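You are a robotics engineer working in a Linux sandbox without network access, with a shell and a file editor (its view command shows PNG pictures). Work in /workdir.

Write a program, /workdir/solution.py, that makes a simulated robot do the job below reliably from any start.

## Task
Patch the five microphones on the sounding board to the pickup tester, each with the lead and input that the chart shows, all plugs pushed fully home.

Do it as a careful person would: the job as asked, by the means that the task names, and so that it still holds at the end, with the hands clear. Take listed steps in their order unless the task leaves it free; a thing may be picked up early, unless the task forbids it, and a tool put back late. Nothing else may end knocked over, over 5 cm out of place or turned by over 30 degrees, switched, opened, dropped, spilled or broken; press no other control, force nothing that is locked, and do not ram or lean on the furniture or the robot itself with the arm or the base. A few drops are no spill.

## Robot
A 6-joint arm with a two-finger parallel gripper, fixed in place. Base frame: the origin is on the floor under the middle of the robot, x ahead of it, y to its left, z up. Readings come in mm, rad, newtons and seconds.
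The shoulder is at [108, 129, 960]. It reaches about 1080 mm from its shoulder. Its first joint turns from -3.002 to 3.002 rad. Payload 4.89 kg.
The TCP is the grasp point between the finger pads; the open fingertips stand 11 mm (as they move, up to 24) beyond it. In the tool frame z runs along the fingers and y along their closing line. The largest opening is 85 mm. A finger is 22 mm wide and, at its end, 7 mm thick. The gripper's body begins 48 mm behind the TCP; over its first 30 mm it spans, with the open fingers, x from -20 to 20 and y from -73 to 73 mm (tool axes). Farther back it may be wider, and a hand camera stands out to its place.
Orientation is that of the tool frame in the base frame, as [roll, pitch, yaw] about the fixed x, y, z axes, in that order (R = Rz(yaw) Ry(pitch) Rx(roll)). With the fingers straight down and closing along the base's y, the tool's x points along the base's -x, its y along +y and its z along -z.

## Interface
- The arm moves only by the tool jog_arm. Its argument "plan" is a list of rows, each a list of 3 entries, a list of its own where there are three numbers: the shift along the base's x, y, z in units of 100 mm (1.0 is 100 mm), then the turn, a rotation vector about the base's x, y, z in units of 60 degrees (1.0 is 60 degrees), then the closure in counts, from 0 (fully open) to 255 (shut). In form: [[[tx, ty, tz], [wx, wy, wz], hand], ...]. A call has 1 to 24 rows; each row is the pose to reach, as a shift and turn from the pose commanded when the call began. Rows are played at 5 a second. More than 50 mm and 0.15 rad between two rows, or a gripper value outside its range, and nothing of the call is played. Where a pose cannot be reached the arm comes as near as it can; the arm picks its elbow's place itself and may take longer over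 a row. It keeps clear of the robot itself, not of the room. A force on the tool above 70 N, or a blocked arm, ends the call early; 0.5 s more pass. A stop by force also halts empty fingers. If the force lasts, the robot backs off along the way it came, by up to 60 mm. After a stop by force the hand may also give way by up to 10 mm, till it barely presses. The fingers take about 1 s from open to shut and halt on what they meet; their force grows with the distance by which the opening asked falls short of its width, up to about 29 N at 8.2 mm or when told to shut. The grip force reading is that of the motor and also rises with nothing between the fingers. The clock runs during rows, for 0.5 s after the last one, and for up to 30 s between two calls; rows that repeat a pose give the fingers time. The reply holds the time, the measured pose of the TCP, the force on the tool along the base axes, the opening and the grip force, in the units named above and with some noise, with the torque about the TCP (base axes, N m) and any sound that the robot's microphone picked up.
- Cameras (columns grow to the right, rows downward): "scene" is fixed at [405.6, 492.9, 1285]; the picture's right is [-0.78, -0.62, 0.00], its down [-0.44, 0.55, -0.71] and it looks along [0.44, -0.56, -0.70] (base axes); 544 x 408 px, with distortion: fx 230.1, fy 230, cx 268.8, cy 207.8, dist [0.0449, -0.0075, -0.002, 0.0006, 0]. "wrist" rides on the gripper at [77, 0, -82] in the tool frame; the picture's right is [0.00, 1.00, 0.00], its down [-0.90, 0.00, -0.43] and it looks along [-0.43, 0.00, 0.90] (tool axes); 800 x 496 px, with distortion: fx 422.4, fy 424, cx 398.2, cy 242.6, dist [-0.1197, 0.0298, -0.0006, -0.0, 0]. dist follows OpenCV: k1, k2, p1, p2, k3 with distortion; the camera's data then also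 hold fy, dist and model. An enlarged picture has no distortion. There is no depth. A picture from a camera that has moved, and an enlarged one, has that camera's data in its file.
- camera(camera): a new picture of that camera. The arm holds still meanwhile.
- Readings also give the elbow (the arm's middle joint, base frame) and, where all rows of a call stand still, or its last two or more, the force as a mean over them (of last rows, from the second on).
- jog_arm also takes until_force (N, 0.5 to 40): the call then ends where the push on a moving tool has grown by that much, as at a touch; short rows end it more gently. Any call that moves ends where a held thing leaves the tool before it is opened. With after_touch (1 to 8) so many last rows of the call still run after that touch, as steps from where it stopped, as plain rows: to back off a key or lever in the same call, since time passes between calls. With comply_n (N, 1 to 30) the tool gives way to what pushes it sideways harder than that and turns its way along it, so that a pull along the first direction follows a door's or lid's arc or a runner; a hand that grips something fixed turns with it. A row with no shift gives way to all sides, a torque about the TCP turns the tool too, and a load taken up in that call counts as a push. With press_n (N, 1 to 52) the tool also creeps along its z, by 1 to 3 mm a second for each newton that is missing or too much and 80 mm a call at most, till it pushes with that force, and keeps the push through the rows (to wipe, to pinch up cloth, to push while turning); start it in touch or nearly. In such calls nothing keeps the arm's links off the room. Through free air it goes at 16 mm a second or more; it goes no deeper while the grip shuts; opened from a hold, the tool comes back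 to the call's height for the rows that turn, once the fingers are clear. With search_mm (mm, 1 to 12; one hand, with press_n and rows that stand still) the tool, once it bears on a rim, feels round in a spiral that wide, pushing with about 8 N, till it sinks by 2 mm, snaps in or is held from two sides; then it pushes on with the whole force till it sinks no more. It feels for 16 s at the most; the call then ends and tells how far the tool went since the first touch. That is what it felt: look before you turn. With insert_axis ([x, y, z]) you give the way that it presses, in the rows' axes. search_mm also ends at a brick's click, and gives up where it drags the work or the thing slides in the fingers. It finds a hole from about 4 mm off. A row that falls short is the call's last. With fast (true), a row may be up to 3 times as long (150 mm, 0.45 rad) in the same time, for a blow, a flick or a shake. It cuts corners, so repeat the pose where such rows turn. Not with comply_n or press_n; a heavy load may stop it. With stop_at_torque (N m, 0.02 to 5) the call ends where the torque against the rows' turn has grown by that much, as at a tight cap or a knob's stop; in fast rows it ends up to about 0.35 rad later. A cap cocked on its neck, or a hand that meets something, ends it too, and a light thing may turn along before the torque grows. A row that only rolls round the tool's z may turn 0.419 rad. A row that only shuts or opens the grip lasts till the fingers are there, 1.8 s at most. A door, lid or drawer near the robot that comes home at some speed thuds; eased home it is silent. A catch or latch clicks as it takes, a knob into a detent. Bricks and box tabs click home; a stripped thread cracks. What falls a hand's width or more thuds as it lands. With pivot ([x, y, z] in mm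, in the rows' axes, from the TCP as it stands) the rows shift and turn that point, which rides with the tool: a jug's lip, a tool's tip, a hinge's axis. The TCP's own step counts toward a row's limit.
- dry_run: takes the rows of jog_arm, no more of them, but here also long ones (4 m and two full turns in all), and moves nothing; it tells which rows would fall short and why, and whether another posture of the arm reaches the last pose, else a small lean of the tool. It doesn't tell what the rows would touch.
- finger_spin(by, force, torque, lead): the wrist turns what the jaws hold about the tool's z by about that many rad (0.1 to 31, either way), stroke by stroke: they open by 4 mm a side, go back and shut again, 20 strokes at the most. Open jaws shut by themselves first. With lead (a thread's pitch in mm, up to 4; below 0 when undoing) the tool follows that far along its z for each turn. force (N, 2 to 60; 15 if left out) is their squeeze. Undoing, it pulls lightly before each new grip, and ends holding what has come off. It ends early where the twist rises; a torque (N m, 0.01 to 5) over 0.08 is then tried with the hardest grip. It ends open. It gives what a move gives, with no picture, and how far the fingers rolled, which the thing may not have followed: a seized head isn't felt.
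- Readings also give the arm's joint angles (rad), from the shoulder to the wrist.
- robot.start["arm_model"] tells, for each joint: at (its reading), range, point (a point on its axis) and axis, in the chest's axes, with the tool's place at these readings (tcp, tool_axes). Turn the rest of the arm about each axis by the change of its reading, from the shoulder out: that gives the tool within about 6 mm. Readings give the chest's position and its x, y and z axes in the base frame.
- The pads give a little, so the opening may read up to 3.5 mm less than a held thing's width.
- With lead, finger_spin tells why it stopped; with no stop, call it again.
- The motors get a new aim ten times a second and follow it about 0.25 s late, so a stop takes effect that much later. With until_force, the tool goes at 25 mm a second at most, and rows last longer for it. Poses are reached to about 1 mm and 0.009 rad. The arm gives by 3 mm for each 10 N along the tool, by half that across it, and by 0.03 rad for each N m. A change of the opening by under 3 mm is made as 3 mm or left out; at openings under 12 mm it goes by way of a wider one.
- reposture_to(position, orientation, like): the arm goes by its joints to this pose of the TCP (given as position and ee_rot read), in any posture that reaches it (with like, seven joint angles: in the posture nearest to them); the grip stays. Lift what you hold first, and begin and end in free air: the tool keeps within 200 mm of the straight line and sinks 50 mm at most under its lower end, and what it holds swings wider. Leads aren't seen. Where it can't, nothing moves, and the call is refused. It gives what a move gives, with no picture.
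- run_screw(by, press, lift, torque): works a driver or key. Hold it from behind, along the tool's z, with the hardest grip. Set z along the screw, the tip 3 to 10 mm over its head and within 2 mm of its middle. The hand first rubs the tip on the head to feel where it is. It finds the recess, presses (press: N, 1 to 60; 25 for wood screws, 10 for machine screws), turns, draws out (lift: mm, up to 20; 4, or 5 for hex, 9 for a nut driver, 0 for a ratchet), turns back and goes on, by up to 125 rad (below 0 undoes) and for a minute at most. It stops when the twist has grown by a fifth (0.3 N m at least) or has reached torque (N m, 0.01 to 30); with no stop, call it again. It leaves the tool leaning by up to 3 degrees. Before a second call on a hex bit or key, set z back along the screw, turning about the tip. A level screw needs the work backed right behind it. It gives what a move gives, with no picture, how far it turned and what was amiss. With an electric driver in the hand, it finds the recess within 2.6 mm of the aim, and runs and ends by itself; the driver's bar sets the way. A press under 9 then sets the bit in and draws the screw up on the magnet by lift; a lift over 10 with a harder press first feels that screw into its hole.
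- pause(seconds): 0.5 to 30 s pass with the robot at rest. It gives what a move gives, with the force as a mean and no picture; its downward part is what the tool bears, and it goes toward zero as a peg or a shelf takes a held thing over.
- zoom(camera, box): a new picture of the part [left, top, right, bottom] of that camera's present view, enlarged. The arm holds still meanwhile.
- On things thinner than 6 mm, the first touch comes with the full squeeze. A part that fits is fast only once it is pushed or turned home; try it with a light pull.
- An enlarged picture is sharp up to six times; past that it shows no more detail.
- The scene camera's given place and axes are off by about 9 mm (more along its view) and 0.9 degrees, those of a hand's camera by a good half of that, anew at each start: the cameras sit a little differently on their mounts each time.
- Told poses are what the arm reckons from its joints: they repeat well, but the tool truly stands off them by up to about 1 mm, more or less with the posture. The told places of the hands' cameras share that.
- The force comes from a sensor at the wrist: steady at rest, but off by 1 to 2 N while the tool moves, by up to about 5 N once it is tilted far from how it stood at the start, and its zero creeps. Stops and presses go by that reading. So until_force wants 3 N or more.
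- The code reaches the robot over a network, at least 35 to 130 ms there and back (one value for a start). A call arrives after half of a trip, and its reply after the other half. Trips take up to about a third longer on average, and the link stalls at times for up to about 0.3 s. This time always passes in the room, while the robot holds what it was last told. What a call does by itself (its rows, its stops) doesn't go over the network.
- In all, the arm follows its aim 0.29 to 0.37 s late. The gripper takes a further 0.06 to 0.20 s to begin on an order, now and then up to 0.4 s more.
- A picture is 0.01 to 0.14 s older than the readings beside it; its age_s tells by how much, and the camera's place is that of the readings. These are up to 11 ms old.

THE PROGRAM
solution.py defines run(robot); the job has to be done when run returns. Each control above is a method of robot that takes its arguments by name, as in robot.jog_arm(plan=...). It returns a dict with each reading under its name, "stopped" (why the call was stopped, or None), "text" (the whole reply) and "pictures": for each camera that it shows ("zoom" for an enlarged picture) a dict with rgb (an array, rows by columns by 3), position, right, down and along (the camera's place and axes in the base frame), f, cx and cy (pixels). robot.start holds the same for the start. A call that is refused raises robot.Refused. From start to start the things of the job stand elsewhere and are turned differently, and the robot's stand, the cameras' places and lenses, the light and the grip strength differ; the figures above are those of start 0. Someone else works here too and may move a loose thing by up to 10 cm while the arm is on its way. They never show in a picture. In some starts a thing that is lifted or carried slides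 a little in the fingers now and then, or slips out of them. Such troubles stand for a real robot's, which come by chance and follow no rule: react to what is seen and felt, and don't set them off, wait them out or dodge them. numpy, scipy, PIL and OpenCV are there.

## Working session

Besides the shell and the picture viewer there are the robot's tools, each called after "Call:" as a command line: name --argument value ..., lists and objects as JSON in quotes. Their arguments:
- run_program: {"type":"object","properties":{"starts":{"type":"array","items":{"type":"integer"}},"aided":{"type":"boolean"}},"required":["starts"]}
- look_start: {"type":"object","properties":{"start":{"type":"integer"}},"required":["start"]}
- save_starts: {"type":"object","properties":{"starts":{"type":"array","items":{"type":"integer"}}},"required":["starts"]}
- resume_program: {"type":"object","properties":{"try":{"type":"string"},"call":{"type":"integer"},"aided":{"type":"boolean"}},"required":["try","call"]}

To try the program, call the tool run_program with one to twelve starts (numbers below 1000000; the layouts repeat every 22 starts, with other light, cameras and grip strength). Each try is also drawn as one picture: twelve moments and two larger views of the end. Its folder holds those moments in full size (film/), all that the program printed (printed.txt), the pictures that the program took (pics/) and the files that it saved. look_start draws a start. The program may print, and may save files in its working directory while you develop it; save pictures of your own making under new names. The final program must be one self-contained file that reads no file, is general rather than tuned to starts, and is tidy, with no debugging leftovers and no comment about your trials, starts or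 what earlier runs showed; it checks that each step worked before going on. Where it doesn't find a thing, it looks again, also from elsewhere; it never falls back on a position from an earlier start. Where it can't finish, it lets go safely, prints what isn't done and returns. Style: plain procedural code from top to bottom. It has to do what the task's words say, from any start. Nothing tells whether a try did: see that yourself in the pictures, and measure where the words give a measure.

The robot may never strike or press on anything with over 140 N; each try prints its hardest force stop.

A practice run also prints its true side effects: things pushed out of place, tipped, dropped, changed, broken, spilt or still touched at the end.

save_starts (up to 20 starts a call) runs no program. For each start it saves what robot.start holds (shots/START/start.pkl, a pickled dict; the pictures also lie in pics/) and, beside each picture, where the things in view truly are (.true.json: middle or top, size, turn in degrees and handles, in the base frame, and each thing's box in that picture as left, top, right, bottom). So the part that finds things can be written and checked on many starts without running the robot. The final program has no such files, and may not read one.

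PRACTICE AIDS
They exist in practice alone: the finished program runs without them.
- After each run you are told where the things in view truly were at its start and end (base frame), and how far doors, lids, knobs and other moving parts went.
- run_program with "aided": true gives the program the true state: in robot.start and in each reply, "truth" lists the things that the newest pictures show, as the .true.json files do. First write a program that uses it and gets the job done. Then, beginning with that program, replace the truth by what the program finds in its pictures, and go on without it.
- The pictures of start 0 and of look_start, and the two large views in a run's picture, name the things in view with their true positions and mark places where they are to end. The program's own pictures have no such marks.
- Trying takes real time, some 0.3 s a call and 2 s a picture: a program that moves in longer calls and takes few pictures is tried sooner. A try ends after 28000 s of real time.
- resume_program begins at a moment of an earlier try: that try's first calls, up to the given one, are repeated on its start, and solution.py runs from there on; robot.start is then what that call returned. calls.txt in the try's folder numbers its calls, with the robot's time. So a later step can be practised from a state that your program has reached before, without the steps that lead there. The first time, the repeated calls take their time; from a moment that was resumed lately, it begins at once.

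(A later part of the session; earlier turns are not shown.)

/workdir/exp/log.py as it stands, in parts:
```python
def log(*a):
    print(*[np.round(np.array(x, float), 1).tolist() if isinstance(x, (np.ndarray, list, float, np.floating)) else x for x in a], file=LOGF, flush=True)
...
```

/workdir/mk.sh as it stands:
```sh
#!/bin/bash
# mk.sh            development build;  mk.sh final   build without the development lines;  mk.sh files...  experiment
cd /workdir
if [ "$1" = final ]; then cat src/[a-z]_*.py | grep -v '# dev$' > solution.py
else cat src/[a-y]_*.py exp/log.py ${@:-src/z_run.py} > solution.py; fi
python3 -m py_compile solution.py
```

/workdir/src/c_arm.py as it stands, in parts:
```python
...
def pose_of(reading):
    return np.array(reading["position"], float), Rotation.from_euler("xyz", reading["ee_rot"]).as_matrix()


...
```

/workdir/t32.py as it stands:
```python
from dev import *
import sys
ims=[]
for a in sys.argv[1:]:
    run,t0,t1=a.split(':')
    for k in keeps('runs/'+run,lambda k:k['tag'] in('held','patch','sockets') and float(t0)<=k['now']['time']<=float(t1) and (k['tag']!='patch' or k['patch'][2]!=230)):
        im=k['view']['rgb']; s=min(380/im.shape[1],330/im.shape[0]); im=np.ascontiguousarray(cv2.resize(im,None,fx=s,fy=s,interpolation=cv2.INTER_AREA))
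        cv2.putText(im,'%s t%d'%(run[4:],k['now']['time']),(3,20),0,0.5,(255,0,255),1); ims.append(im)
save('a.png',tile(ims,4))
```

```bash
cd /workdir && grep -v '^socket\|^hides\|push' runs/027_start135/log.txt | grep -A52 '== yellow board 0' | head -60 | cut -c1-110; python3 t32.py 027_start135:520:800 027_start142:50:200
```

```text
== yellow board 0 529.1
grasp (0, 10, 0, 49) 50.0 3.7
down -0.0 [-0.7, -0.3, -0.3]
width 19.5
TROUBLE the fingers did not get the plug
seen w(-174,-208) y(-230,-206) w(279,-235)
== yellow board 1 560.6
grasp (0, 10, 0, 49) 50.0 3.7
down 0.3 [-0.4, -0.6, 0.0]
width 19.5
TROUBLE the fingers did not get the plug
seen w(-173,-203) y(-228,-202) w(275,-234)
== yellow board 2 591.8
grasp (0, 10, 0, 49) 50.0 3.7
down -0.0 [-0.3, -0.3, 0.5]
width 19.5
TROUBLE the fingers did not get the plug
seen w(-171,-199) y(-228,-199) w(274,-235)
== yellow board 3 623.5
tug [-156.1, -182.3] [-179.3, -95.3] 20.0 -5.6
down 13.2 [-0.4, -0.2, 0.0]
down 13.2 [-0.4, 0.1, 0.6]
TROUBLE the fingers did not get the cord
seen w(-174,-199) y(-227,-198) w(273,-234)
== yellow board 0 654.4
grasp (0, 10, 0, 49) 50.0 3.7
down 0.4 [-0.4, -0.6, -0.2]
width 19.5
TROUBLE the fingers did not get the plug
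seen w(-174,-194) y(-227,-194) w(272,-234)
== yellow board 1 685.6
grasp (0, 10, 0, 49) 50.0 3.7
down 0.2 [-0.7, -0.4, 0.3]
width 19.5
TROUBLE the fingers did not get the plug
seen w(-172,-191) y(-227,-190) w(275,-237)
== yellow board 2 717.3
grasp (0, 10, 0, 49) 50.0 3.7
down 0.5 [-0.4, -0.7, -0.1]
width 19.5
TROUBLE the fingers did not get the plug
seen w(-174,-192) y(-228,-187) w(274,-237)
== yellow board 3 748.6
tug [-13.7, -166.8] [46.5, -63.0] 70.0 2.2
down -0.1 [-0.1, -0.3, 0.1]
drawn 3.3 [-0.3, 0.3, 69.8] [0.0, 0.0, 0.0]
drawn 3.3 [-31.3, 116.3, 69.7] [-0.4, -0.9, -0.2]
seen y(-198,-151) w(-173,-192) w(274,-237) w(17,-99)
== yellow board 0 797.1
grasp (0, 10, 0, 49) 50.0 3.7
down 0.2 [-0.2, -0.1, -0.2]
width 13.5
held [-0.0, -0.2, -0.6, -0.6] [4.7, 10.9, 10.4, 11.5] tip [-0.1, 0.0, 0.4] misfit 0.3
enter 0 0 6.1 0.5
seen w(-173,-192) w(273,-236)
== white board 0 852.0
grasp (0, 10, 0, 49) 50.0 3.7
down -0.0 [-0.8, -0.2, 0.1]
width 13.5
held [0.4, 0.1, -0.2, -0.3] [4.8, 4.3, 11.2, 13.2] tip [-0.6, 0.0, 0.6] misfit 0.2
```

View /workdir/v/a.png

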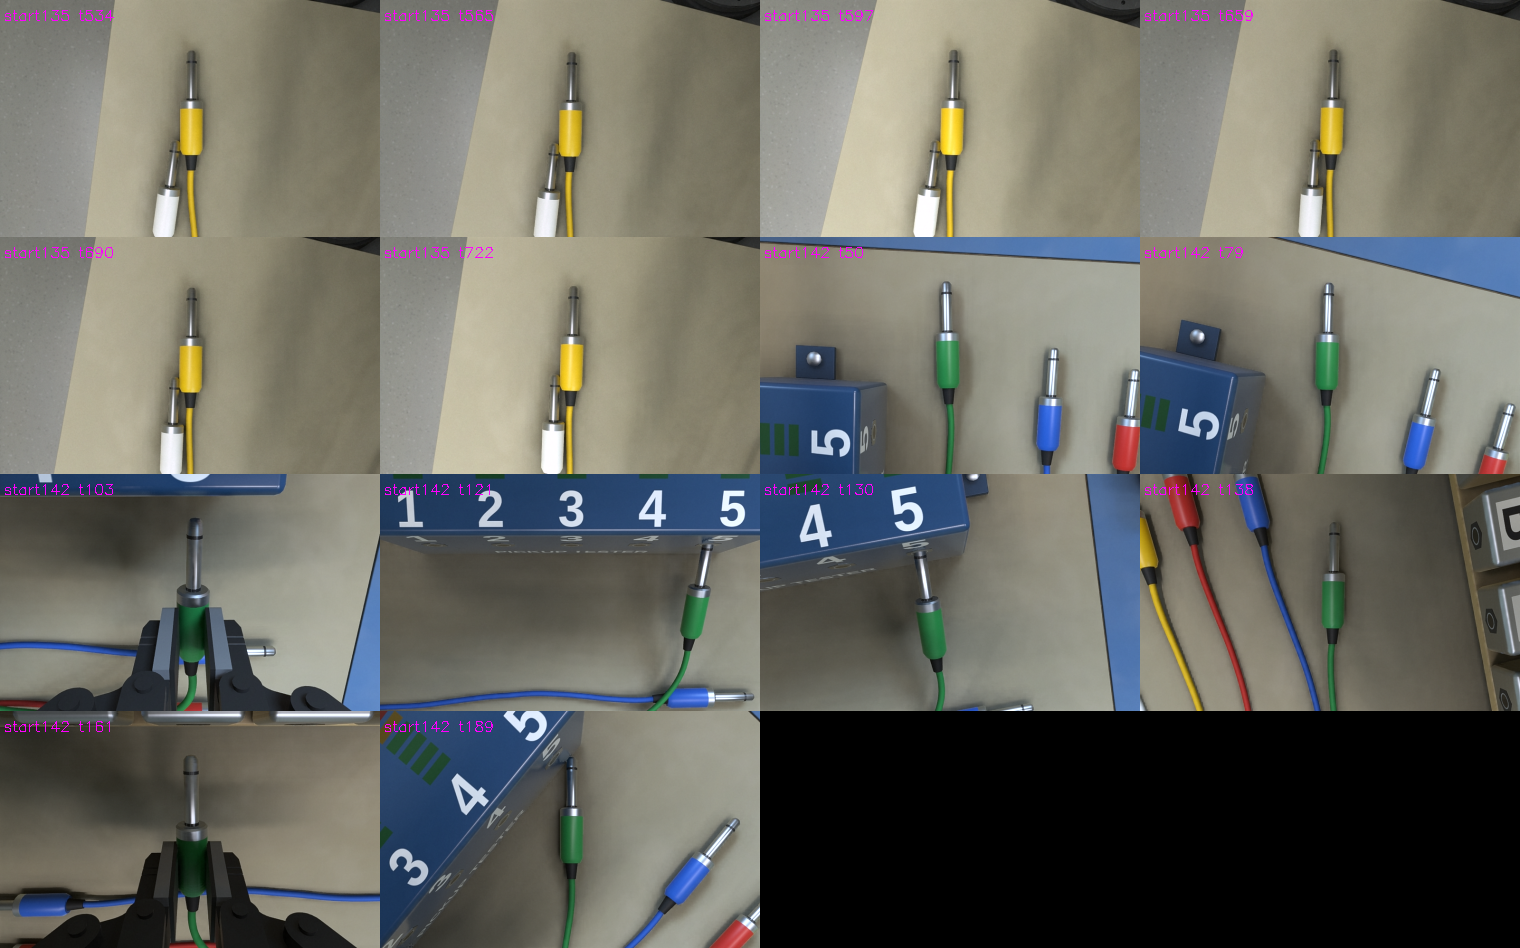

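```bash
cd /workdir && cat runs/0{16,2}*/log.txt | grep '^enter' | awk '{k=$2" "$3; n[k]++; if($4>2 && $5<12) s[k]++} END{for(k in n) print k,n[k],s[k]}'; for f in runs/0{16,21,22,25,27}*/log.txt; do awk -v f=$f '/^down/{gsub(/[\[\],]/,""); if($2>3 && $5<1.6) {print f,prev,"|",$0}} /^(grasp|tug|socket|rest)/{prev=$1" "$2" "$3" "$4" "$5}' $f; done | grep -v socket | cut -c6-130; cat > exp/why.py <<'EOF'
_jog=jog
def jog(rig, rows, **options):
    before=pose_of(rig["now"])[0]
    r=_jog(rig, rows, **options)
    if np.linalg.norm(before+rows[-1][0]-r["position"])>3 and not r["stopped"]:
        print("SHORT",options,before+rows[-1][0]-r["position"],r["text"][-700:])
        d=rig["robot"].dry_run(plan=[[((before+rows[-1][0]-r["position"])/100).tolist(),[0,0,0],int(rig["closure"])]]); print({k:v for k,v in d.items() if k!='pictures'}); raise KeyError
    return r
EOF
python3 res.py 027_start142 44 1 exp/why.py
```

```text
-3 0 1 1
0 0 458 453
0 -3.5 5 3
3 0 2 1
0 3.5 5 
016_start17/log.txt tug [17.3, -108.2] [-86.6, -168.2] | down 3.7 -0.5 -0.1 1.2
016_start17/log.txt tug [17.3, -108.2] [-86.6, -168.2] | down 3.6 0.0 -0.2 1.5
022_start10/log.txt grasp (0, 10, 0, 49) | down 3.7 -1.2 0.9 0.4
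022_start11/log.txt grasp (0, 10, 0, 49) | down 4.4 0.2 0.0 -0.7
022_start11/log.txt grasp (0, 10, 0, 49) | down 3.1 0.4 0.2 -1.5
022_start13/log.txt grasp (0, 10, 0, 49) | down 13.2 0.6 -0.8 0.8
022_start13/log.txt grasp (0, 10, 0, 49) | down 13.1 0.6 -1.0 0.8
022_start6/log.txt grasp (0, 10, 0, 49) | down 5.7 -0.2 0.3 0.6
022_start6/log.txt grasp (0, 10, 0, 49) | down 5.7 -0.4 0.6 0.9
025_start117/log.txt grasp (0, 0, -10, 52) | down 6.4 0.2 -0.3 1.1
025_start117/log.txt grasp (0, 0, -10, 52) | down 6.3 -1.0 0.2 1.4
025_start118/log.txt tug [-83.0, -34.3] [-127.8, -112.4] | down 3.3 1.1 -1.3 1.3
027_start122/log.txt rest [89.1, -64.5] 8.4  | down 14.0 0.5 0.2 -0.3
027_start122/log.txt rest [89.1, -64.5] 8.4  | down 13.6 0.7 -0.1 0.4
027_start135/log.txt tug [-156.1, -182.3] [-179.3, -95.3] | down 13.2 -0.4 -0.2 0.0
027_start135/log.txt tug [-156.1, -182.3] [-179.3, -95.3] | down 13.2 -0.4 0.1 0.6
027_start142/log.txt grasp (8, 0, -10, 49) | down 6.3 0.8 -1.2 -0.5
027_start142/log.txt grasp (8, 0, -10, 49) | down 6.0 0.9 -0.7 -1.0
027_start142/log.txt grasp (0, 5, -10, 46) | down 6.0 -0.6 -0.9 -0.4
027_start142/log.txt grasp (0, 5, -10, 46) | down 5.8 -0.3 -1.3 0.3
027_start146/log.txt rest [-186.7, -66.6] 12.3  | down 6.2 -0.9 -0.7 0.3
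027_start151/log.txt grasp (0, 0, 0, 52) | down 5.7 -0.1 0.6 1.2
027_start151/log.txt grasp (0, 0, 0, 52) | down 5.0 -0.4 0.5 1.4
['25', '44.5', 's', 'jog_arm']
```

Call:
resume_program --try "027_start142" --call 25

```text
start 142: the program crashed; ended at 87 s after 22 calls; force stops 0; side effects: pt green lead b is still touched; picture: runs/028_start142/film.png
truly, at the start (base frame, mm): red patch lead middle [577.0, 312.0, 743.0]; red jack plug middle [410.0, 145.0, 747.0], turned -49.0 degrees; red jack plug middle [745.0, 479.0, 747.0], turned -49.0 degrees; white patch lead middle [636.0, 276.0, 743.0]; white jack plug middle [470.0, 108.0, 747.0], turned -49.0 degrees; white jack plug middle [804.0, 442.0, 747.0], turned -49.0 degrees; green patch lead middle [539.0, 414.0, 743.0]; green jack plug middle [385.0, 235.0, 747.0], turned -45.0 degrees; green jack plug middle [695.0, 593.0, 747.0], turned -45.0 degrees; yellow patch lead middle [610.0, 302.0, 743.0]; yellow jack plug middle [444.0, 134.0, 747.0], turned -49.0 degrees; yellow jack plug middle [778.0, 468.0, 747.0], turned -49.0 degrees; blue patch lead middle [552.0, 351.0, 743.0]; blue jack plug middle [389.0, 180.0, 747.0], turned -48.0 degrees; blue jack plug middle [716.0, 521.0, 747.0], turned -48.0 degrees
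truly, at the end (base frame, mm): red patch lead middle [577.0, 312.0, 743.0]; red jack plug middle [410.0, 145.0, 747.0], turned -49.0 degrees; red jack plug middle [745.0, 479.0, 747.0], turned -49.0 degrees; white patch lead middle [636.0, 276.0, 743.0]; white jack plug middle [470.0, 108.0, 747.0], turned -49.0 degrees; green patch lead middle [590.0, 396.0, 755.0]; green jack plug middle [401.0, 265.0, 747.0], turned 119.0 degrees; green jack plug middle [645.0, 571.0, 786.0], turned -141.0 degrees; yellow patch lead middle [610.0, 302.0, 743.0]; yellow jack plug middle [444.0, 134.0, 747.0], turned -49.0 degrees; yellow jack plug middle [778.0, 468.0, 747.0], turned -49.0 degrees; blue patch lead middle [552.0, 351.0, 743.0]; blue jack plug middle [389.0, 180.0, 747.0], turned -48.0 degrees; blue jack plug middle [716.0, 521.0, 747.0], turned -48.0 degrees; piezo ring middle [784.0, 680.0, 747.0], turned 45.0 degrees; red scrap tray middle [728.0, 757.0, 752.0], turned 45.0 degrees
SHORT {} [-5.78577175  5.58479097 -0.2       ] time: 86.6
position: [654.1, 562.5, 811.0]
ee_rot: [-3.14, 0.021, 2.349]
ft_force: [17.5, -14.3, -1.9]
mean force: [17.25, -14.2, -1.89]
torque: [-0.11, -0.31, -0.01]
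width: 13.3
gripper_force: 22.6
joint angles: [0.6, 0.953, 0.0, 1.019, 1.976, 1.593, 1.393]
elbow: [342.0, 202.1, 1205.8]
joints allow a turn about the tool's z of: [1.571, -4.363]
chest position: [0.3, -0.3, 960.1]
chest axes: [[1.0, 0.0, -0.0004], [0.0, 1.0, 0.0003], [0.0004, -0.0003, 1.0]]
{'stopped': None, 'text': 'every row is in reach', 'every row is in reach': ''}
Traceback (most recent call last):
  File "solution.py", line 1477, in run
    print(patch_all(rig),open_ends(rig))
          ~~~~~~~~~^^^^^
  File "solution.py", line 1443, in patch_all
    patch_next(rig, tries)
    ~~~~~~~~~~^^^^^^^^^^^^
  File "solution.py", line 1425, in patch_next
    elif plug_in(rig, plug, name, leads_beside(plug, colour, plugs, cords)):
         ~~~~~~~^^^^^^^^^^^^^^^^^^^^^^^^^^^^^^^^^^^^^^^^^^^^^^^^^^^^^^^^^^^
  File "solution.py", line 1182, in plug_in
    home = press_home(rig, hold, colour, name)
  File "solution.py", line 1089, in press_home
    force = advance(rig, inward, np.clip(PLUG_DEPTH - depth, 3, 12 if force < 20 else 4))
  File "solution.py", line 1065, in advance
    return -way @ jog(rig, [(way * distance * share, np.zeros(3)) for share in shares])["ft_force"]
                  ~~~^^^^^^^^^^^^^^^^^^^^^^^^^^^^^^^^^^^^^^^^^^^^^^^^^^^^^^^^^^^^^^^^^^
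  File "solution.py", line 1484, in jog
    d=rig["robot"].dry_run(plan=[[((before+rows[-1][0]-r["position"])/100).tolist(),[0,0,0],int(rig["closure"])]]); print({k:v for k,v in d.items() if k!='pictures'}); raise KeyError
                                                                                                                                                                        ^^^^^^^^^^^^^^
KeyError
```

```bash
cd /workdir && sed -n 26,42p runs/027_start142/calls.txt | tr '\n' ';'; echo; awk '$2>622 && $2<655' runs/027_start135/calls.txt | tr '\n' ';'; cat > solution.py <<'EOF'
import numpy as np
def run(robot):
    print(robot.start["text"])
    plan=[[[0,0,-0.01*i],[0,0,0],195] for i in range(1,6)]
    print(robot.dry_run(plan=plan)["text"])
    print(robot.jog_arm(plan=plan,until_force=6)["text"])
EOF
```

```text
26 44.5 s zoom;27 44.9 s zoom;28 50.5 s jog_arm;29 50.6 s zoom;30 53.1 s jog_arm;31 54.4 s jog_arm;32 55.6 s jog_arm;33 58.1 s jog_arm;34 61.2 s jog_arm;35 62.5 s jog_arm;36 64.2 s jog_arm;37 65.9 s jog_arm;38 67.1 s jog_arm;39 68.2 s jog_arm;40 70.9 s jog_arm;41 73.4 s jog_arm;42 73.4 s zoom;
295 623.5 s jog_arm;296 623.6 s zoom;297 623.9 s zoom;298 627.6 s jog_arm;299 630.5 s jog_arm;300 631.6 s jog_arm;301 634.1 s jog_arm;302 635.8 s jog_arm;303 637.3 s jog_arm;304 638.8 s jog_arm;305 649.2 s jog_arm;306 651.9 s jog_arm;307 654.4 s jog_arm;308 654.4 s zoom;309 654.8 s zoom;
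```

Call:
resume_program --try "027_start142" --call 35

```text
start 142: the program ran to its end; ended at 64 s after 2 calls; force stops 0; side effects: none; picture: runs/029_start142/film.png
truly, at the start (base frame, mm): red patch lead middle [577.0, 312.0, 743.0]; red jack plug middle [410.0, 145.0, 747.0], turned -49.0 degrees; red jack plug middle [745.0, 479.0, 747.0], turned -49.0 degrees; white patch lead middle [636.0, 276.0, 743.0]; white jack plug middle [470.0, 108.0, 747.0], turned -49.0 degrees; white jack plug middle [804.0, 442.0, 747.0], turned -49.0 degrees; green patch lead middle [539.0, 414.0, 743.0]; green jack plug middle [385.0, 235.0, 747.0], turned -45.0 degrees; green jack plug middle [695.0, 593.0, 747.0], turned -45.0 degrees; yellow patch lead middle [610.0, 302.0, 743.0]; yellow jack plug middle [444.0, 134.0, 747.0], turned -49.0 degrees; yellow jack plug middle [778.0, 468.0, 747.0], turned -49.0 degrees; blue patch lead middle [552.0, 351.0, 743.0]; blue jack plug middle [389.0, 180.0, 747.0], turned -48.0 degrees; blue jack plug middle [716.0, 521.0, 747.0], turned -48.0 degrees
truly, at the end (base frame, mm): red patch lead middle [577.0, 312.0, 743.0]; red jack plug middle [410.0, 145.0, 747.0], turned -49.0 degrees; red jack plug middle [745.0, 479.0, 747.0], turned -49.0 degrees; white patch lead middle [636.0, 276.0, 743.0]; white jack plug middle [470.0, 108.0, 747.0], turned -49.0 degrees; green patch lead middle [539.0, 414.0, 743.0]; green jack plug middle [385.0, 235.0, 747.0], turned -45.0 degrees; green jack plug middle [695.0, 593.0, 747.0], turned -45.0 degrees; yellow patch lead middle [610.0, 302.0, 743.0]; yellow jack plug middle [444.0, 134.0, 747.0], turned -49.0 degrees; yellow jack plug middle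 [778.0, 468.0, 747.0], turned -49.0 degrees; blue patch lead middle [552.0, 351.0, 743.0]; blue jack plug middle [389.0, 180.0, 747.0], turned -48.0 degrees; blue jack plug middle [716.0, 521.0, 747.0], turned -48.0 degrees; piezo ring middle [784.0, 680.0, 747.0], turned 45.0 degrees; red scrap tray middle [728.0, 757.0, 752.0], turned 45.0 degrees
time: 62.5
position: [690.5, 581.0, 772.6]
ee_rot: [-2.967, 0.001, 1.042]
ft_force: [0.9, -0.7, -1.0]
torque: [0.1, 0.12, -0.01]
width: 23.7
gripper_force: 0.1
joint angles: [0.543, 1.141, 0.0, 0.733, 1.791, 1.417, 2.637]
elbow: [387.1, 206.0, 1137.0]
joints allow a turn about the tool's z of: [0.349, -5.585]
chest position: [-0.1, -0.0, 960.1]
chest axes: [[1.0, 0.0, 0.0], [0.0, 1.0, 0.0], [0.0, 0.0, 1.0]]
stopped in row 4: the force on the tool changed by as much as was asked; the commanded pose now lies on the row's line, as far along as the tool got
every row is in reach
time: 64.3
position: [690.8, 581.1, 768.3]
ee_rot: [-2.964, 0.0, 1.042]
ft_force: [1.3, -0.9, 1.0]
torque: [0.11, 0.13, -0.02]
width: 19.5
gripper_force: 0.0
joint angles: [0.543, 1.148, 0.0, 0.731, 1.794, 1.415, 2.637]
elbow: [387.9, 205.9, 1134.0]
joints allow a turn about the tool's z of: [0.349, -5.585]
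chest position: [-0.1, -0.0, 960.1]
chest axes: [[1.0, 0.0, 0.0], [0.0, 1.0, 0.0], [0.0, 0.0, 1.0]]
```

Call:
resume_program --try "027_start135" --call 302

```text
start 135: the program ran to its end; ended at 637 s after 2 calls; force stops 0; side effects: pt white lead a is still touched; picture: runs/030_start135/film.png
truly, at the start (base frame, mm): red patch lead middle [605.0, 353.0, 743.0]; red jack plug middle [439.0, 185.0, 747.0], turned -49.0 degrees; white patch lead middle [710.0, 345.0, 743.0]; white jack plug middle [538.0, 182.0, 747.0], turned -51.0 degrees; white jack plug middle [882.0, 507.0, 747.0], turned -50.0 degrees; green patch lead middle [576.0, 461.0, 743.0]; green jack plug middle [409.0, 293.0, 747.0], turned -49.0 degrees; yellow patch lead middle [655.0, 347.0, 743.0]; yellow jack plug middle [486.0, 181.0, 747.0], turned -50.0 degrees; yellow jack plug middle [825.0, 512.0, 747.0], turned -49.0 degrees; blue patch lead middle [584.0, 390.0, 743.0]; blue jack plug middle [418.0, 222.0, 747.0], turned -49.0 degrees; blue jack plug middle [752.0, 557.0, 747.0], turned -49.0 degrees; patch chart middle [366.0, 671.0, 873.0], turned 42.0 degrees
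truly, at the end (base frame, mm): red patch lead middle [540.0, 378.0, 778.0]; red jack plug middle [364.0, 304.0, 786.0], turned 46.0 degrees; white patch lead middle [701.0, 354.0, 743.0]; white jack plug middle [530.0, 194.0, 747.0], turned 143.0 degrees; white jack plug middle [886.0, 502.0, 747.0], turned -31.0 degrees; green patch lead middle [601.0, 434.0, 772.0]; green jack plug middle [426.0, 366.0, 786.0], turned 46.0 degrees; green jack plug middle [673.0, 613.0, 786.0], turned 40.0 degrees; yellow patch lead middle [611.0, 353.0, 756.0]; yellow jack plug middle [491.0, 155.0, 747.0], turned 147.0 degrees; blue patch lead middle [617.0, 414.0, 764.0]
time: 635.8
position: [536.5, 227.2, 778.0]
ee_rot: [3.138, 0.0, 1.009]
ft_force: [-0.4, -0.2, 0.0]
torque: [0.03, -0.07, 0.01]
width: 15.9
gripper_force: 0.1
joint angles: [0.188, 0.456, 0.0, 2.08, 2.539, 1.573, 2.323]
elbow: [241.8, 42.0, 1342.0]
joints allow a turn about the tool's z of: [0.698, -5.236]
chest position: [0.0, -0.0, 959.9]
chest axes: [[1.0, 0.0, 0.0], [0.0, 1.0, 0.0], [0.0, 0.0, 1.0]]
stopped in row 6: the force on the tool changed by as much as was asked; the commanded pose now lies on the row's line, as far along as the tool got
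every row is in reach
time: 637.3
position: [536.9, 226.9, 777.8]
ee_rot: [3.138, 0.0, 1.009]
ft_force: [-0.4, 0.0, 0.6]
torque: [0.0, -0.05, 0.01]
width: 20.1
gripper_force: 0.1
joint angles: [0.188, 0.456, 0.0, 2.08, 2.539, 1.574, 2.321]
elbow: [241.8, 42.0, 1342.0]
joints allow a turn about the tool's z of: [0.698, -5.236]
chest position: [0.0, -0.0, 959.9]
chest axes: [[1.0, 0.0, 0.0], [0.0, 1.0, 0.0], [0.0, 0.0, 1.0]]
stopped in row 5: the force on the tool changed by as much as was asked; the commanded pose now lies on the row's line, as far along as the tool got
```

```bash
cd /workdir && python3 - <<'EOF'
import glob,collections
W=collections.Counter()
for f in sorted(glob.glob('runs/02[1257]*/log.txt')+glob.glob('runs/016*/log.txt')):
    L=[l.strip() for l in open(f)]
    for i,l in enumerate(L):
        if l.startswith('width'):
            w=float(l.split()[1]); W[round(w*2)/2]+=1
            j=i-1
            while L[j].startswith('down'): j-=1
            s=float(L[i-1].split()[1])
            if L[j].startswith('grasp') and (s>2 or 10<w<13.2): print(f[5:-8],L[j][6:],s,w,'|',[x[:28] for x in L[i+1:i+7] if x[:4] in('TROU','ente')][:2])
print(sorted(W.items()))
EOF
```

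```text
022_start11 (0, 10, 0, 49) 3.7 0.4 11.6 | ['TROUBLE the arm was stopped:']
022_start11 (0, 10, 0, 49) 3.7 3.1 14.0 | ['enter 0 0 5.8 0.8']
022_start6 (0, 10, 0, 49) 3.7 5.7 13.5 | ['enter 0 0 6.0 -0.6']
025_start125 (0, 10, 0, 49) 40.0 3.7 4.1 13.5 | ['enter 0 0 6.6 0.3']
025_start130 (0, 10, 0, 49) 40.0 3.7 2.4 14.0 | ['enter 0 0 6.0 1.3']
027_start142 (8, 0, -10, 49) 23.6 3.2 6.0 9.6 | ['TROUBLE the fingers did not ']
027_start142 (0, 5, -10, 46) 20.0 2.6 5.8 12.0 | ['enter 0 0 5.9 1.0']
027_start148 (0, 10, 0, 49) 30.0 3.7 2.5 13.7 | ['enter 0 0 5.4 1.8']
027_start151 (0, 0, 0, 52) 20.0 2.0 5.0 0.0 | ['TROUBLE the fingers did not ']
[(0.0, 112), (9.5, 1), (11.5, 1), (12.0, 1), (13.0, 3), (13.5, 327), (14.0, 306), (14.5, 1), (17.0, 1), (19.5, 6)]
```

```bash
cd /workdir && ./mk.sh && wc -l src/*.py solution.py && cat mk.sh ed.py res.py && cat src/a_base.py src/c_arm.py
```

```text
   224 src/a_base.py
    97 src/b_dev.py
   130 src/c_arm.py
    71 src/d_survey.py
    66 src/e_chart.py
   167 src/f_plugs.py
   108 src/g_plan.py
   106 src/h_look.py
   221 src/i_act.py
   150 src/j_tug.py
   120 src/z_run.py
  1470 solution.py
  2930 total
#!/bin/bash
# mk.sh            development build;  mk.sh final   build without the development lines;  mk.sh files...  experiment
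cd /workdir
if [ "$1" = final ]; then cat src/[a-z]_*.py | grep -v '# dev$' > solution.py
else cat src/[a-y]_*.py exp/log.py ${@:-src/z_run.py} > solution.py; fi
python3 -m py_compile solution.py
def edit(p,*pairs):
    s=open(p).read()
    for a,b in pairs:
        assert a in s,(p,a)
        s=s.replace(a,b)
    open(p,'w').write(s)
def between(p,a,b,new):
    s=open(p).read(); i=s.index(a); j=s.index(b,i) if b else len(s); open(p,'w').write(s[:i]+new+s[j:])
# res.py run time [rounds]: build a solution that resumes from the call before the overview nearest to that time
from dev import *
import sys,subprocess
run,t=sys.argv[1],float(sys.argv[2]); rounds=int(sys.argv[3]) if len(sys.argv)>3 else 60
K=keeps('runs/'+run,lambda k:k['tag']=='patch' and k['patch'][2]==230,False)[::2]; k=min(K,key=lambda k:abs(k['now']['time']-t))
first=keeps('runs/'+run,lambda k:k['tag']=='start')
st=first[0]['start'] if first else pickle.load(open('shots/%s/start.pkl'%run.split('start')[1],'rb'))
rb=type('R',(),{})(); rb.start=st; rig=start_rig(rb); rig.pop('robot'); rig.pop('now'); rig['lens']['rgb']=np.zeros((496,800,3),np.uint8)[:, :, :0]
rig.update({x:k[x] for x in ('poses','correction','mount','chart','plugged')}); rig['closure']=186; rig['gains']=1.0 if k.get('gains') is None else k['gains']
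import base64,zlib
open('exp/resume.py','w').write(open('src/z_run.py').read()+'''
def run(robot):
    import pickle,base64,zlib
    global ALL_TRIES
    ALL_TRIES=%d
    rig=pickle.loads(zlib.decompress(base64.b64decode(%r))); rig.update(robot=robot,now=robot.start)
    print(patch_all(rig),open_ends(rig))
'''%(rounds,base64.b64encode(zlib.compress(pickle.dumps(rig)))))
subprocess.run(['./mk.sh','exp/resume.py']+sys.argv[4:])
calls=[l.split() for l in open('runs/%s/calls.txt'%run)]
print([c for c in calls if c[0].isdigit() and c[3]=='jog_arm' and float(c[1])<=k['now']['time']+0.06][-1])
"""Patch the five microphones to the pickup tester as the chart shows.

The hand camera finds the sounding board and the tester and is calibrated on
their sockets; then the chart is read, and the plugs are picked up and pushed
home one by one. Lengths are in mm and angles in rad, in the base frame.
"""
import collections
import itertools

import cv2
import numpy as np
from scipy import ndimage
from scipy.optimize import least_squares, linear_sum_assignment
from scipy.sparse.csgraph import dijkstra
from scipy.spatial.distance import cdist
from scipy.spatial.transform import Rotation

UP = np.array([0.0, 0.0, 1.0])
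DEG = np.pi / 180

# Socket spacing; where each label lies, above and behind its socket, and whether it is dark or bright;
# and the blocks that make up the device: half length, front, and top above the sockets.
DEVICES = {
    "board": dict(labels="ABCDE", pitch=44.0, top=17.0, back=15.5, ink=-1,
                  blocks=[(116, -5, -12), (105, 0, 18), (116, 25, 30)]),
    "tester": dict(labels="12345", pitch=40.0, top=34.0, back=11.0, ink=1, blocks=[(103, 0, 34)]),
}
SOCKET_HEIGHT = 46.0
LABEL_HEIGHT = 17.0

# The search for the devices: bearing and distance of the spot looked at, and the way of looking (degrees).
BENCH_HEIGHT = 740.0
LOOKOUTS = [(38, 740, 135), (45, 800, 165), (30, 650, 120), (48, 740, 145), (32, 820, 105), (40, 700, 180),
            (15, 700, 100), (60, 650, 160), (-10, 650, 80)]
# The views of the sockets: device, and the hand's azimuth from the way in, lean and roll (degrees).
SURVEY = [("tester", -30, 60, 0), ("board", 0, 65, 0), ("board", 180, -45, 0), ("board", 180, -20, -30),
          ("board", 180, 0, 0), ("tester", 180, 0, -15), ("tester", 150, -25, 0)]
# The spots at which the chart is looked for (right of and behind the devices' middle), and how it leans and may be turned.
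CHART_SPOTS = [(30, 230), (-90, 230), (150, 230), (30, 300), (30, 150)]
CHART_LEAN = 20 * DEG
CHART_TURNS = np.array([0, 12, -12, 24, -24]) * DEG
# Turns of the hand (degrees) for further looks over the bench.
SWINGS = [-20, 15]
# The part of the bench in which cords are taken and laid down: half its width, and its depth before the devices.
WORK_WIDTH, WORK_DEPTH = 295.0, 255.0
# Plugs nearer to the devices than the first come under the plugged leads; those beyond the second may roll off.
SHADOW, BRINK = 125.0, 243.0
# The hand camera sees past the fingers above this row of its picture.
FINGER_ROW = 290

# Hue, its spread and the least saturation of the coloured leads.
HUES = dict(red=(0, 20, 0.35), yellow=(50, 16, 0.38), green=(132, 35, 0.28), blue=(220, 20, 0.40))
COLOURS = [*HUES, "white"]

# A plug's radius along its length from the tip; where its barrel has its middle, and how deep it goes in.
PLUG_SHAPE = np.array([(0, 1.5), (3, 3.175), (29.9, 3.175), (30, 7), (61, 7), (63, 4), (73, 2.9), (73.1, 2.2)])
BARREL = 47.0
# The marks along a plug: black ring, front and rear of the barrel, end of the sleeve.
# Each has its distance from the tip, its radius, its kind and how far it can be trusted.
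PLUG_MARKS = [(7.0, 3.175, "line", 1.5), (35.0, 7.0, "step", 0.3), (63.0, 5.8, "darker", 1.0), (72.85, 2.95, "brighter", 1.0)]
PLUG_LENGTH = 73.0
CORD_RADIUS = 2.2
CORD_LENGTH = 400.0
PLUG_DEPTH = 30.0
PART_DEPTH = 21.0
PLUG_RADIUS = 7.0

# The gripper by height above its fingertips: half width when shut, share of the opening, half depth.
GRIPPER = np.array([(0, 7, 1, 11), (10, 7, 1, 11), (20, 13, 1, 11), (34, 17, 1, 12), (38, 18, 1, 20), (46, 30, 1, 20),
                    (51, 32, 1, 20), (80, 51, 0.7, 20), (92, 60, 0.5, 20), (110, 60, 0.5, 38)])
FINGERTIP = 23.8
FULL_OPENING = 85.0
# The fingertips stay that far above what lies under them, and reach at least that far below a plug's axis.
SOLE_GAP = 0.6
LEAST_BITE = 0.4
# The opening for taking a cord, and the wider ones for a plug that lies free and may be rolling.
CORD_OPENING = 16.0
WIDE_OPENINGS = [50.0, 40.0, 30.0]
# Where to aim a plug, to the right of and above its socket, until it goes in.
AIMS = [(0, 0), (0, 3.5), (0, -3.5), (3, 0), (-3, 0)]
# Tries with a plug before it is drawn elsewhere, with a lead before it waits its turn again, and in all.
PLUG_TRIES, LEAD_TRIES, ALL_TRIES = 3, 14, 120

# Centre lines of the printed characters, in hundredths of their height.
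STROKES = {
    "A": [[-40, 46, 0, -44, 40, 46], [-24, 17, 24, 17]],
    "B": [[-33, -42, -33, 42, 12, 42, 30, 35, 36, 20, 29, 5, 10, -2, -33, -2],
          [-33, -42, 12, -42, 27, -35, 31, -22, 25, -8, 10, -2]],
    "C": [[35, -24, 22, -38, 2, -43, -22, -36, -35, -16, -37, 0, -35, 16, -22, 36, 2, 43, 22, 38, 37, 22]],
    "D": [[-33, -42, -33, 42, 2, 42, 24, 34, 35, 16, 37, 0, 35, -16, 24, -34, 2, -42, -33, -42]],
    "E": [[33, -42, -29, -42, -29, 42, 35, 42], [-29, -1, 29, -1]],
    "1": [[-24, -27, 4, -43, 4, 42], [-25, 42, 28, 42]],
    "2": [[-24, -25, -16, -39, 0, -43, 17, -38, 24, -24, 17, -8, -14, 18, -26, 42, 27, 42]],
    "3": [[-24, -27, -15, -39, 0, -43, 16, -39, 23, -25, 16, -8, -5, -2, 18, 4, 26, 21, 18, 38, 0, 43, -17, 39, -26, 26]],
    "4": [[15, 44, 15, -43, -32, 22, 33, 22]],
    "5": [[24, -42, -19, -42, -23, -1, -8, -9, 6, -10, 21, -2, 27, 16, 19, 37, 0, 43, -16, 39, -25, 28]],
}


class Trouble(Exception):
    """A step did not work."""


# ------------------------------------------------------------------ geometry

def unit(v):
    return v / np.linalg.norm(v, axis=-1, keepdims=True)


def level(azimuth):
    return np.array([np.cos(azimuth), np.sin(azimuth), 0.0])


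def azimuth_of(v):
    return np.arctan2(v[1], v[0])


def wrap(angle):
    return (angle + np.pi) % (2 * np.pi) - np.pi


def turn(vector):
    return Rotation.from_rotvec(vector).as_matrix()


def tool_axes(azimuth, lean=0.0, roll=0.0):
    """Fingers down, camera towards the azimuth; lean points the fingers that way, roll to its right."""
    x = level(azimuth)
    return turn(-roll * x) @ np.column_stack([x, np.cross(x, UP), -UP]) @ turn([0, lean, 0])


# ------------------------------------------------------------------- pictures

def make_view(picture, correction, gains=1.0):
    """A hand picture with its camera's pose, corrected for the way it sits on its mount and for its colour cast."""
    axes = Rotation.from_matrix(np.column_stack([picture["right"], picture["down"], picture["along"]])).as_matrix()
    view = dict(rgb=np.float32(picture["rgb"] * gains).clip(0, 280), told=(np.array(picture["position"], float), axes),
                focal=np.array([picture["f"], picture.get("fy", picture["f"])]),
                centre=np.array([picture["cx"], picture["cy"]]),
                dist=np.array(picture.get("dist", np.zeros(5)), float))
    return corrected(view, correction)


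def corrected(view, correction):
    place, axes = view["told"]
    return dict(view, place=place + axes @ correction[:3], axes=axes @ turn(correction[3:]))


def project(view, points):
    """Pixels of points; those behind the camera or far beside it land outside the picture."""
    local = (points - view["place"]) @ view["axes"]
    x, y = (np.clip(local[..., i] / np.maximum(local[..., 2], 1e-3), -1.5, 1.5) for i in (0, 1))
    k1, k2, p1, p2, k3 = view["dist"]
    r = x * x + y * y
    radial = 1 + r * (k1 + r * (k2 + r * k3))
    bent = np.stack([x * radial + 2 * p1 * x * y + p2 * (r + 2 * x * x),
                     y * radial + 2 * p2 * x * y + p1 * (r + 2 * y * y)], -1)
    return bent * view["focal"] + view["centre"]


def rays(view, pixels):
    matrix = np.array([[view["focal"][0], 0, view["centre"][0]], [0, view["focal"][1], view["centre"][1]], [0, 0, 1]])
    flat = cv2.undistortPoints(np.array(pixels, float).reshape(-1, 1, 2), matrix, view["dist"]).reshape(-1, 2)
    return unit(np.column_stack([flat, np.ones(len(flat))]) @ view["axes"].T)


def on_plane(view, pixels, point, normal):
    along = rays(view, pixels)
    return view["place"] + along * (((point - view["place"]) @ normal) / (along @ normal))[:, None]


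def in_picture(view, points, margin=0):
    pixels = project(view, points)
    return np.all((pixels >= margin) & (pixels < np.array(view["rgb"].shape[1::-1]) - 1 - margin), axis=-1)


def sample(view, points):
    """The picture's colours at a grid of points."""
    pixels = project(view, points).astype(np.float32)
    return cv2.remap(view["rgb"], pixels[..., 0], pixels[..., 1], cv2.INTER_LINEAR, borderMode=cv2.BORDER_REPLICATE)


def grid(middle, right, down, half_width, half_height, step):
    across, rows = (np.arange(-round(half / step), round(half / step) + 1) * step for half in (half_width, half_height))
    return middle + across[None, :, None] * right + rows[:, None, None] * down


def glyph(character, height, size):
    """A bright character of that height in pixels, in the middle of a square."""
    canvas = np.zeros((size * 8, size * 8), np.uint8)
    for stroke in STROKES[character]:
        line = np.reshape(stroke, (-1, 2)) * height * 0.08 + size * 4 - 0.5
        cv2.polylines(canvas, [np.round(line).astype(np.int32)], False, 255, max(1, round(height * 1.4)))
    return cv2.resize(canvas, (size, size), interpolation=cv2.INTER_AREA).astype(np.float32)


def match(image, template):
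    """Correlation of the template centred on each pixel."""
    score = cv2.matchTemplate(image, template, cv2.TM_CCOEFF_NORMED)
    return np.pad(score, [(n // 2, n // 2) for n in template.shape[:2]])


def peak(score):
    """The best score and its place from the map's middle, to a fraction of a pixel."""
    row, column = np.unravel_index(np.argmax(score[1:-1, 1:-1]), np.subtract(score.shape, 2))
    near = score[row:row + 3, column:column + 3]
    fine = [(line[0] - line[2]) / min(2 * (line[0] - 2 * line[1] + line[2]), -1e-9) for line in (near[1], near[:, 1])]
    return near[1, 1], np.array([column + 1, row + 1]) + np.clip(fine, -1, 1) - (np.array(score.shape[::-1]) - 1) / 2


def polish(score, start, steps, rounds):
    """Climb from the start on a shrinking lattice; the score takes many candidates at once."""
    lattice = np.array(list(itertools.product((0, -1, 1), repeat=len(start)))) * steps
    for _ in range(4 * rounds):
        values = score(start + lattice)
        best = values.argmax()
        start = start + lattice[best]
        if best == 0:
            lattice, rounds = lattice / 2, rounds - 1
            if rounds == 0:
                break
    return start, values[best]


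# -------------------------------------------------------------------- the arm

def pose_of(reading):
    return np.array(reading["position"], float), Rotation.from_euler("xyz", reading["ee_rot"]).as_matrix()


def start_rig(robot):
    """All that the steps share: the robot, its last reading, and what has been learnt."""
    place, axes = pose_of(robot.start)
    lens = make_view(robot.start["pictures"]["wrist"], np.zeros(6))
    camera, camera_axes = lens["told"]
    model = robot.start["arm_model"]
    arm = dict(at=np.array(model["at"]), range=np.array(model["range"]), axis=np.array(model["axis"]),
               point=np.array(model["point"]) + robot.start["chest position"], tool=(place, axes))
    return dict(robot=robot, now=robot.start, arm=arm, closure=0, correction=np.zeros(6), gains=1.0, lens=lens,
                plugged={name: [] for name in DEVICES}, pinched=[],
                mount=(axes.T @ (camera - place), axes.T @ camera_axes))


def forward(arm, joints):
    """The tool's pose at these joint angles, and how each joint moves it."""
    axes, shift, lines = np.eye(3), np.zeros(3), []
    for axis, point, spin in zip(arm["axis"], arm["point"], turn(arm["axis"] * (joints - arm["at"])[:, None])):
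        lines.append((axes @ axis, axes @ point + shift))
        shift = shift + axes @ (point - spin @ point)
        axes = axes @ spin
    place = axes @ arm["tool"][0] + shift
    directions, points = np.array(lines).transpose(1, 0, 2)
    return place, axes @ arm["tool"][1], np.hstack([np.cross(directions, place - points) / 500, directions]).T


def joints_for(rig, place, axes):
    """Joint angles for a pose, or None unless the elbow stays bent and all joints are off their ends."""
    arm = rig["arm"]
    joints = arm["at"].copy()
    swing = azimuth_of(place) - azimuth_of(arm["tool"][0])
    joints[0] += swing
    joints[6] += wrap(swing - azimuth_of(axes[:, 1]) + azimuth_of(arm["tool"][1][:, 1]))
    for _ in range(25):
        at, at_axes, jacobian = forward(arm, joints)
        error = np.append((place - at) / 500, Rotation.from_matrix(axes @ at_axes.T).as_rotvec())
        if np.linalg.norm(error) < 1e-3:
            joints[6] = wrap(joints[6])
            free = np.minimum(joints - arm["range"][:, 0], arm["range"][:, 1] - joints)
            return joints if np.all(free >= [0.1, 0.1, -1, 0.33, 0.1, 0.1, 0.04]) else None
        step = jacobian.T @ np.linalg.solve(jacobian @ jacobian.T + 1e-3 * np.eye(6), error)
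        joints += step * min(1, 0.5 / abs(step).max())
    return None


def jog(rig, rows, **options):
    """Play rows of (shift, turn) with the present closure."""
    plan = [[(np.asarray(shift) / 100).tolist(), (np.asarray(spin) / (60 * DEG)).tolist(), int(rig["closure"])]
            for shift, spin in rows]
    rig["now"] = rig["robot"].jog_arm(plan=plan, **options)
    return rig["now"]


def move(rig, place, axes=None, rest=1, **options):
    """Go in a straight line through free air, turning the way that the wrist's range allows."""
    start, start_axes = pose_of(rig["now"])
    axes = start_axes if axes is None else axes
    shift, spin = place - start, Rotation.from_matrix(axes @ start_axes.T).as_rotvec()
    count = int(max(np.linalg.norm(shift) / 45, np.linalg.norm(spin) / (0.07 if options else 0.14))) + 1
    joints, goal = np.array(rig["now"]["joint angles"]), joints_for(rig, place, axes)
    wide = goal is not None and abs(goal[6] - joints[6]) > 2.2
    if wide or count + rest > 24:
        halfway = forward(rig["arm"], (joints + goal) / 2)[1] if wide else turn(spin / 2) @ start_axes
        move(rig, start + shift / 2, halfway, 0, **options)
        move(rig, place, axes, rest, **options)
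        return
    shares = np.append(np.arange(1, count + 1) / count, np.ones(rest))
    reply = jog(rig, [(shift * share, spin * share) for share in shares], **options)
    if reply["stopped"]:
        raise Trouble("the arm was stopped: " + reply["stopped"])


def feel(rig, shift, force, step):
    """Go on in short steps until the tool meets that force; True if it did."""
    count = min(24, int(np.linalg.norm(shift) / step) + 1)
    rows = [(shift * (i + 1) / count, np.zeros(3)) for i in range(count)]
    return jog(rig, rows, until_force=force)["stopped"] is not None


def stand(rig, rows=3):
    return jog(rig, [(np.zeros(3), np.zeros(3))] * rows)


def set_opening(rig, opening):
    rig["closure"] = round(255 * (1 - opening / FULL_OPENING))
    return stand(rig)["width"]


def rise_to(rig, height):
    place, _ = pose_of(rig["now"])
    if place[2] < height - 1:
        move(rig, np.append(place[:2], height), rest=0)


def snap(rig):
    return make_view(rig["robot"].camera(camera="wrist")["pictures"]["wrist"], rig["correction"], rig["gains"])


def zoom_on(rig, points, lowest=FINGER_ROW):
    """An enlarged picture of these points, as far as they are in view above that row."""
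    place, axes = pose_of(rig["now"])
    lens = corrected(dict(rig["lens"], told=(place + axes @ rig["mount"][0], axes @ rig["mount"][1])), rig["correction"])
    pixels = project(lens, points).reshape(-1, 2)
    limit = np.array([lens["rgb"].shape[1], lowest])
    corner = np.clip(pixels.min(axis=0), 0, limit - 40)
    box = np.append(corner, np.clip(pixels.max(axis=0), corner + 40, limit)).round().astype(int)
    picture = rig["robot"].zoom(camera="wrist", box=box.tolist())["pictures"]["zoom"]
    return make_view(picture, rig["correction"], rig["gains"])


def viewpoint(rig, target, axes, distance, dip=0.0):
    """Where the TCP has to be for the camera to see the target that far above the picture's middle."""
    place, camera = rig["mount"]
    return target - axes @ (place + distance * (np.cos(dip) * camera[:, 2] - np.sin(dip) * camera[:, 1]))


def aim_at(rig, target, axes, distance, dip=0.0):
    """Bring the camera to rest before the target; False if the arm does not reach that far."""
    place = viewpoint(rig, target, axes, distance, dip)
    if joints_for(rig, place, axes) is None:
        return False
    move(rig, place, axes, rest=3)
    return True
```

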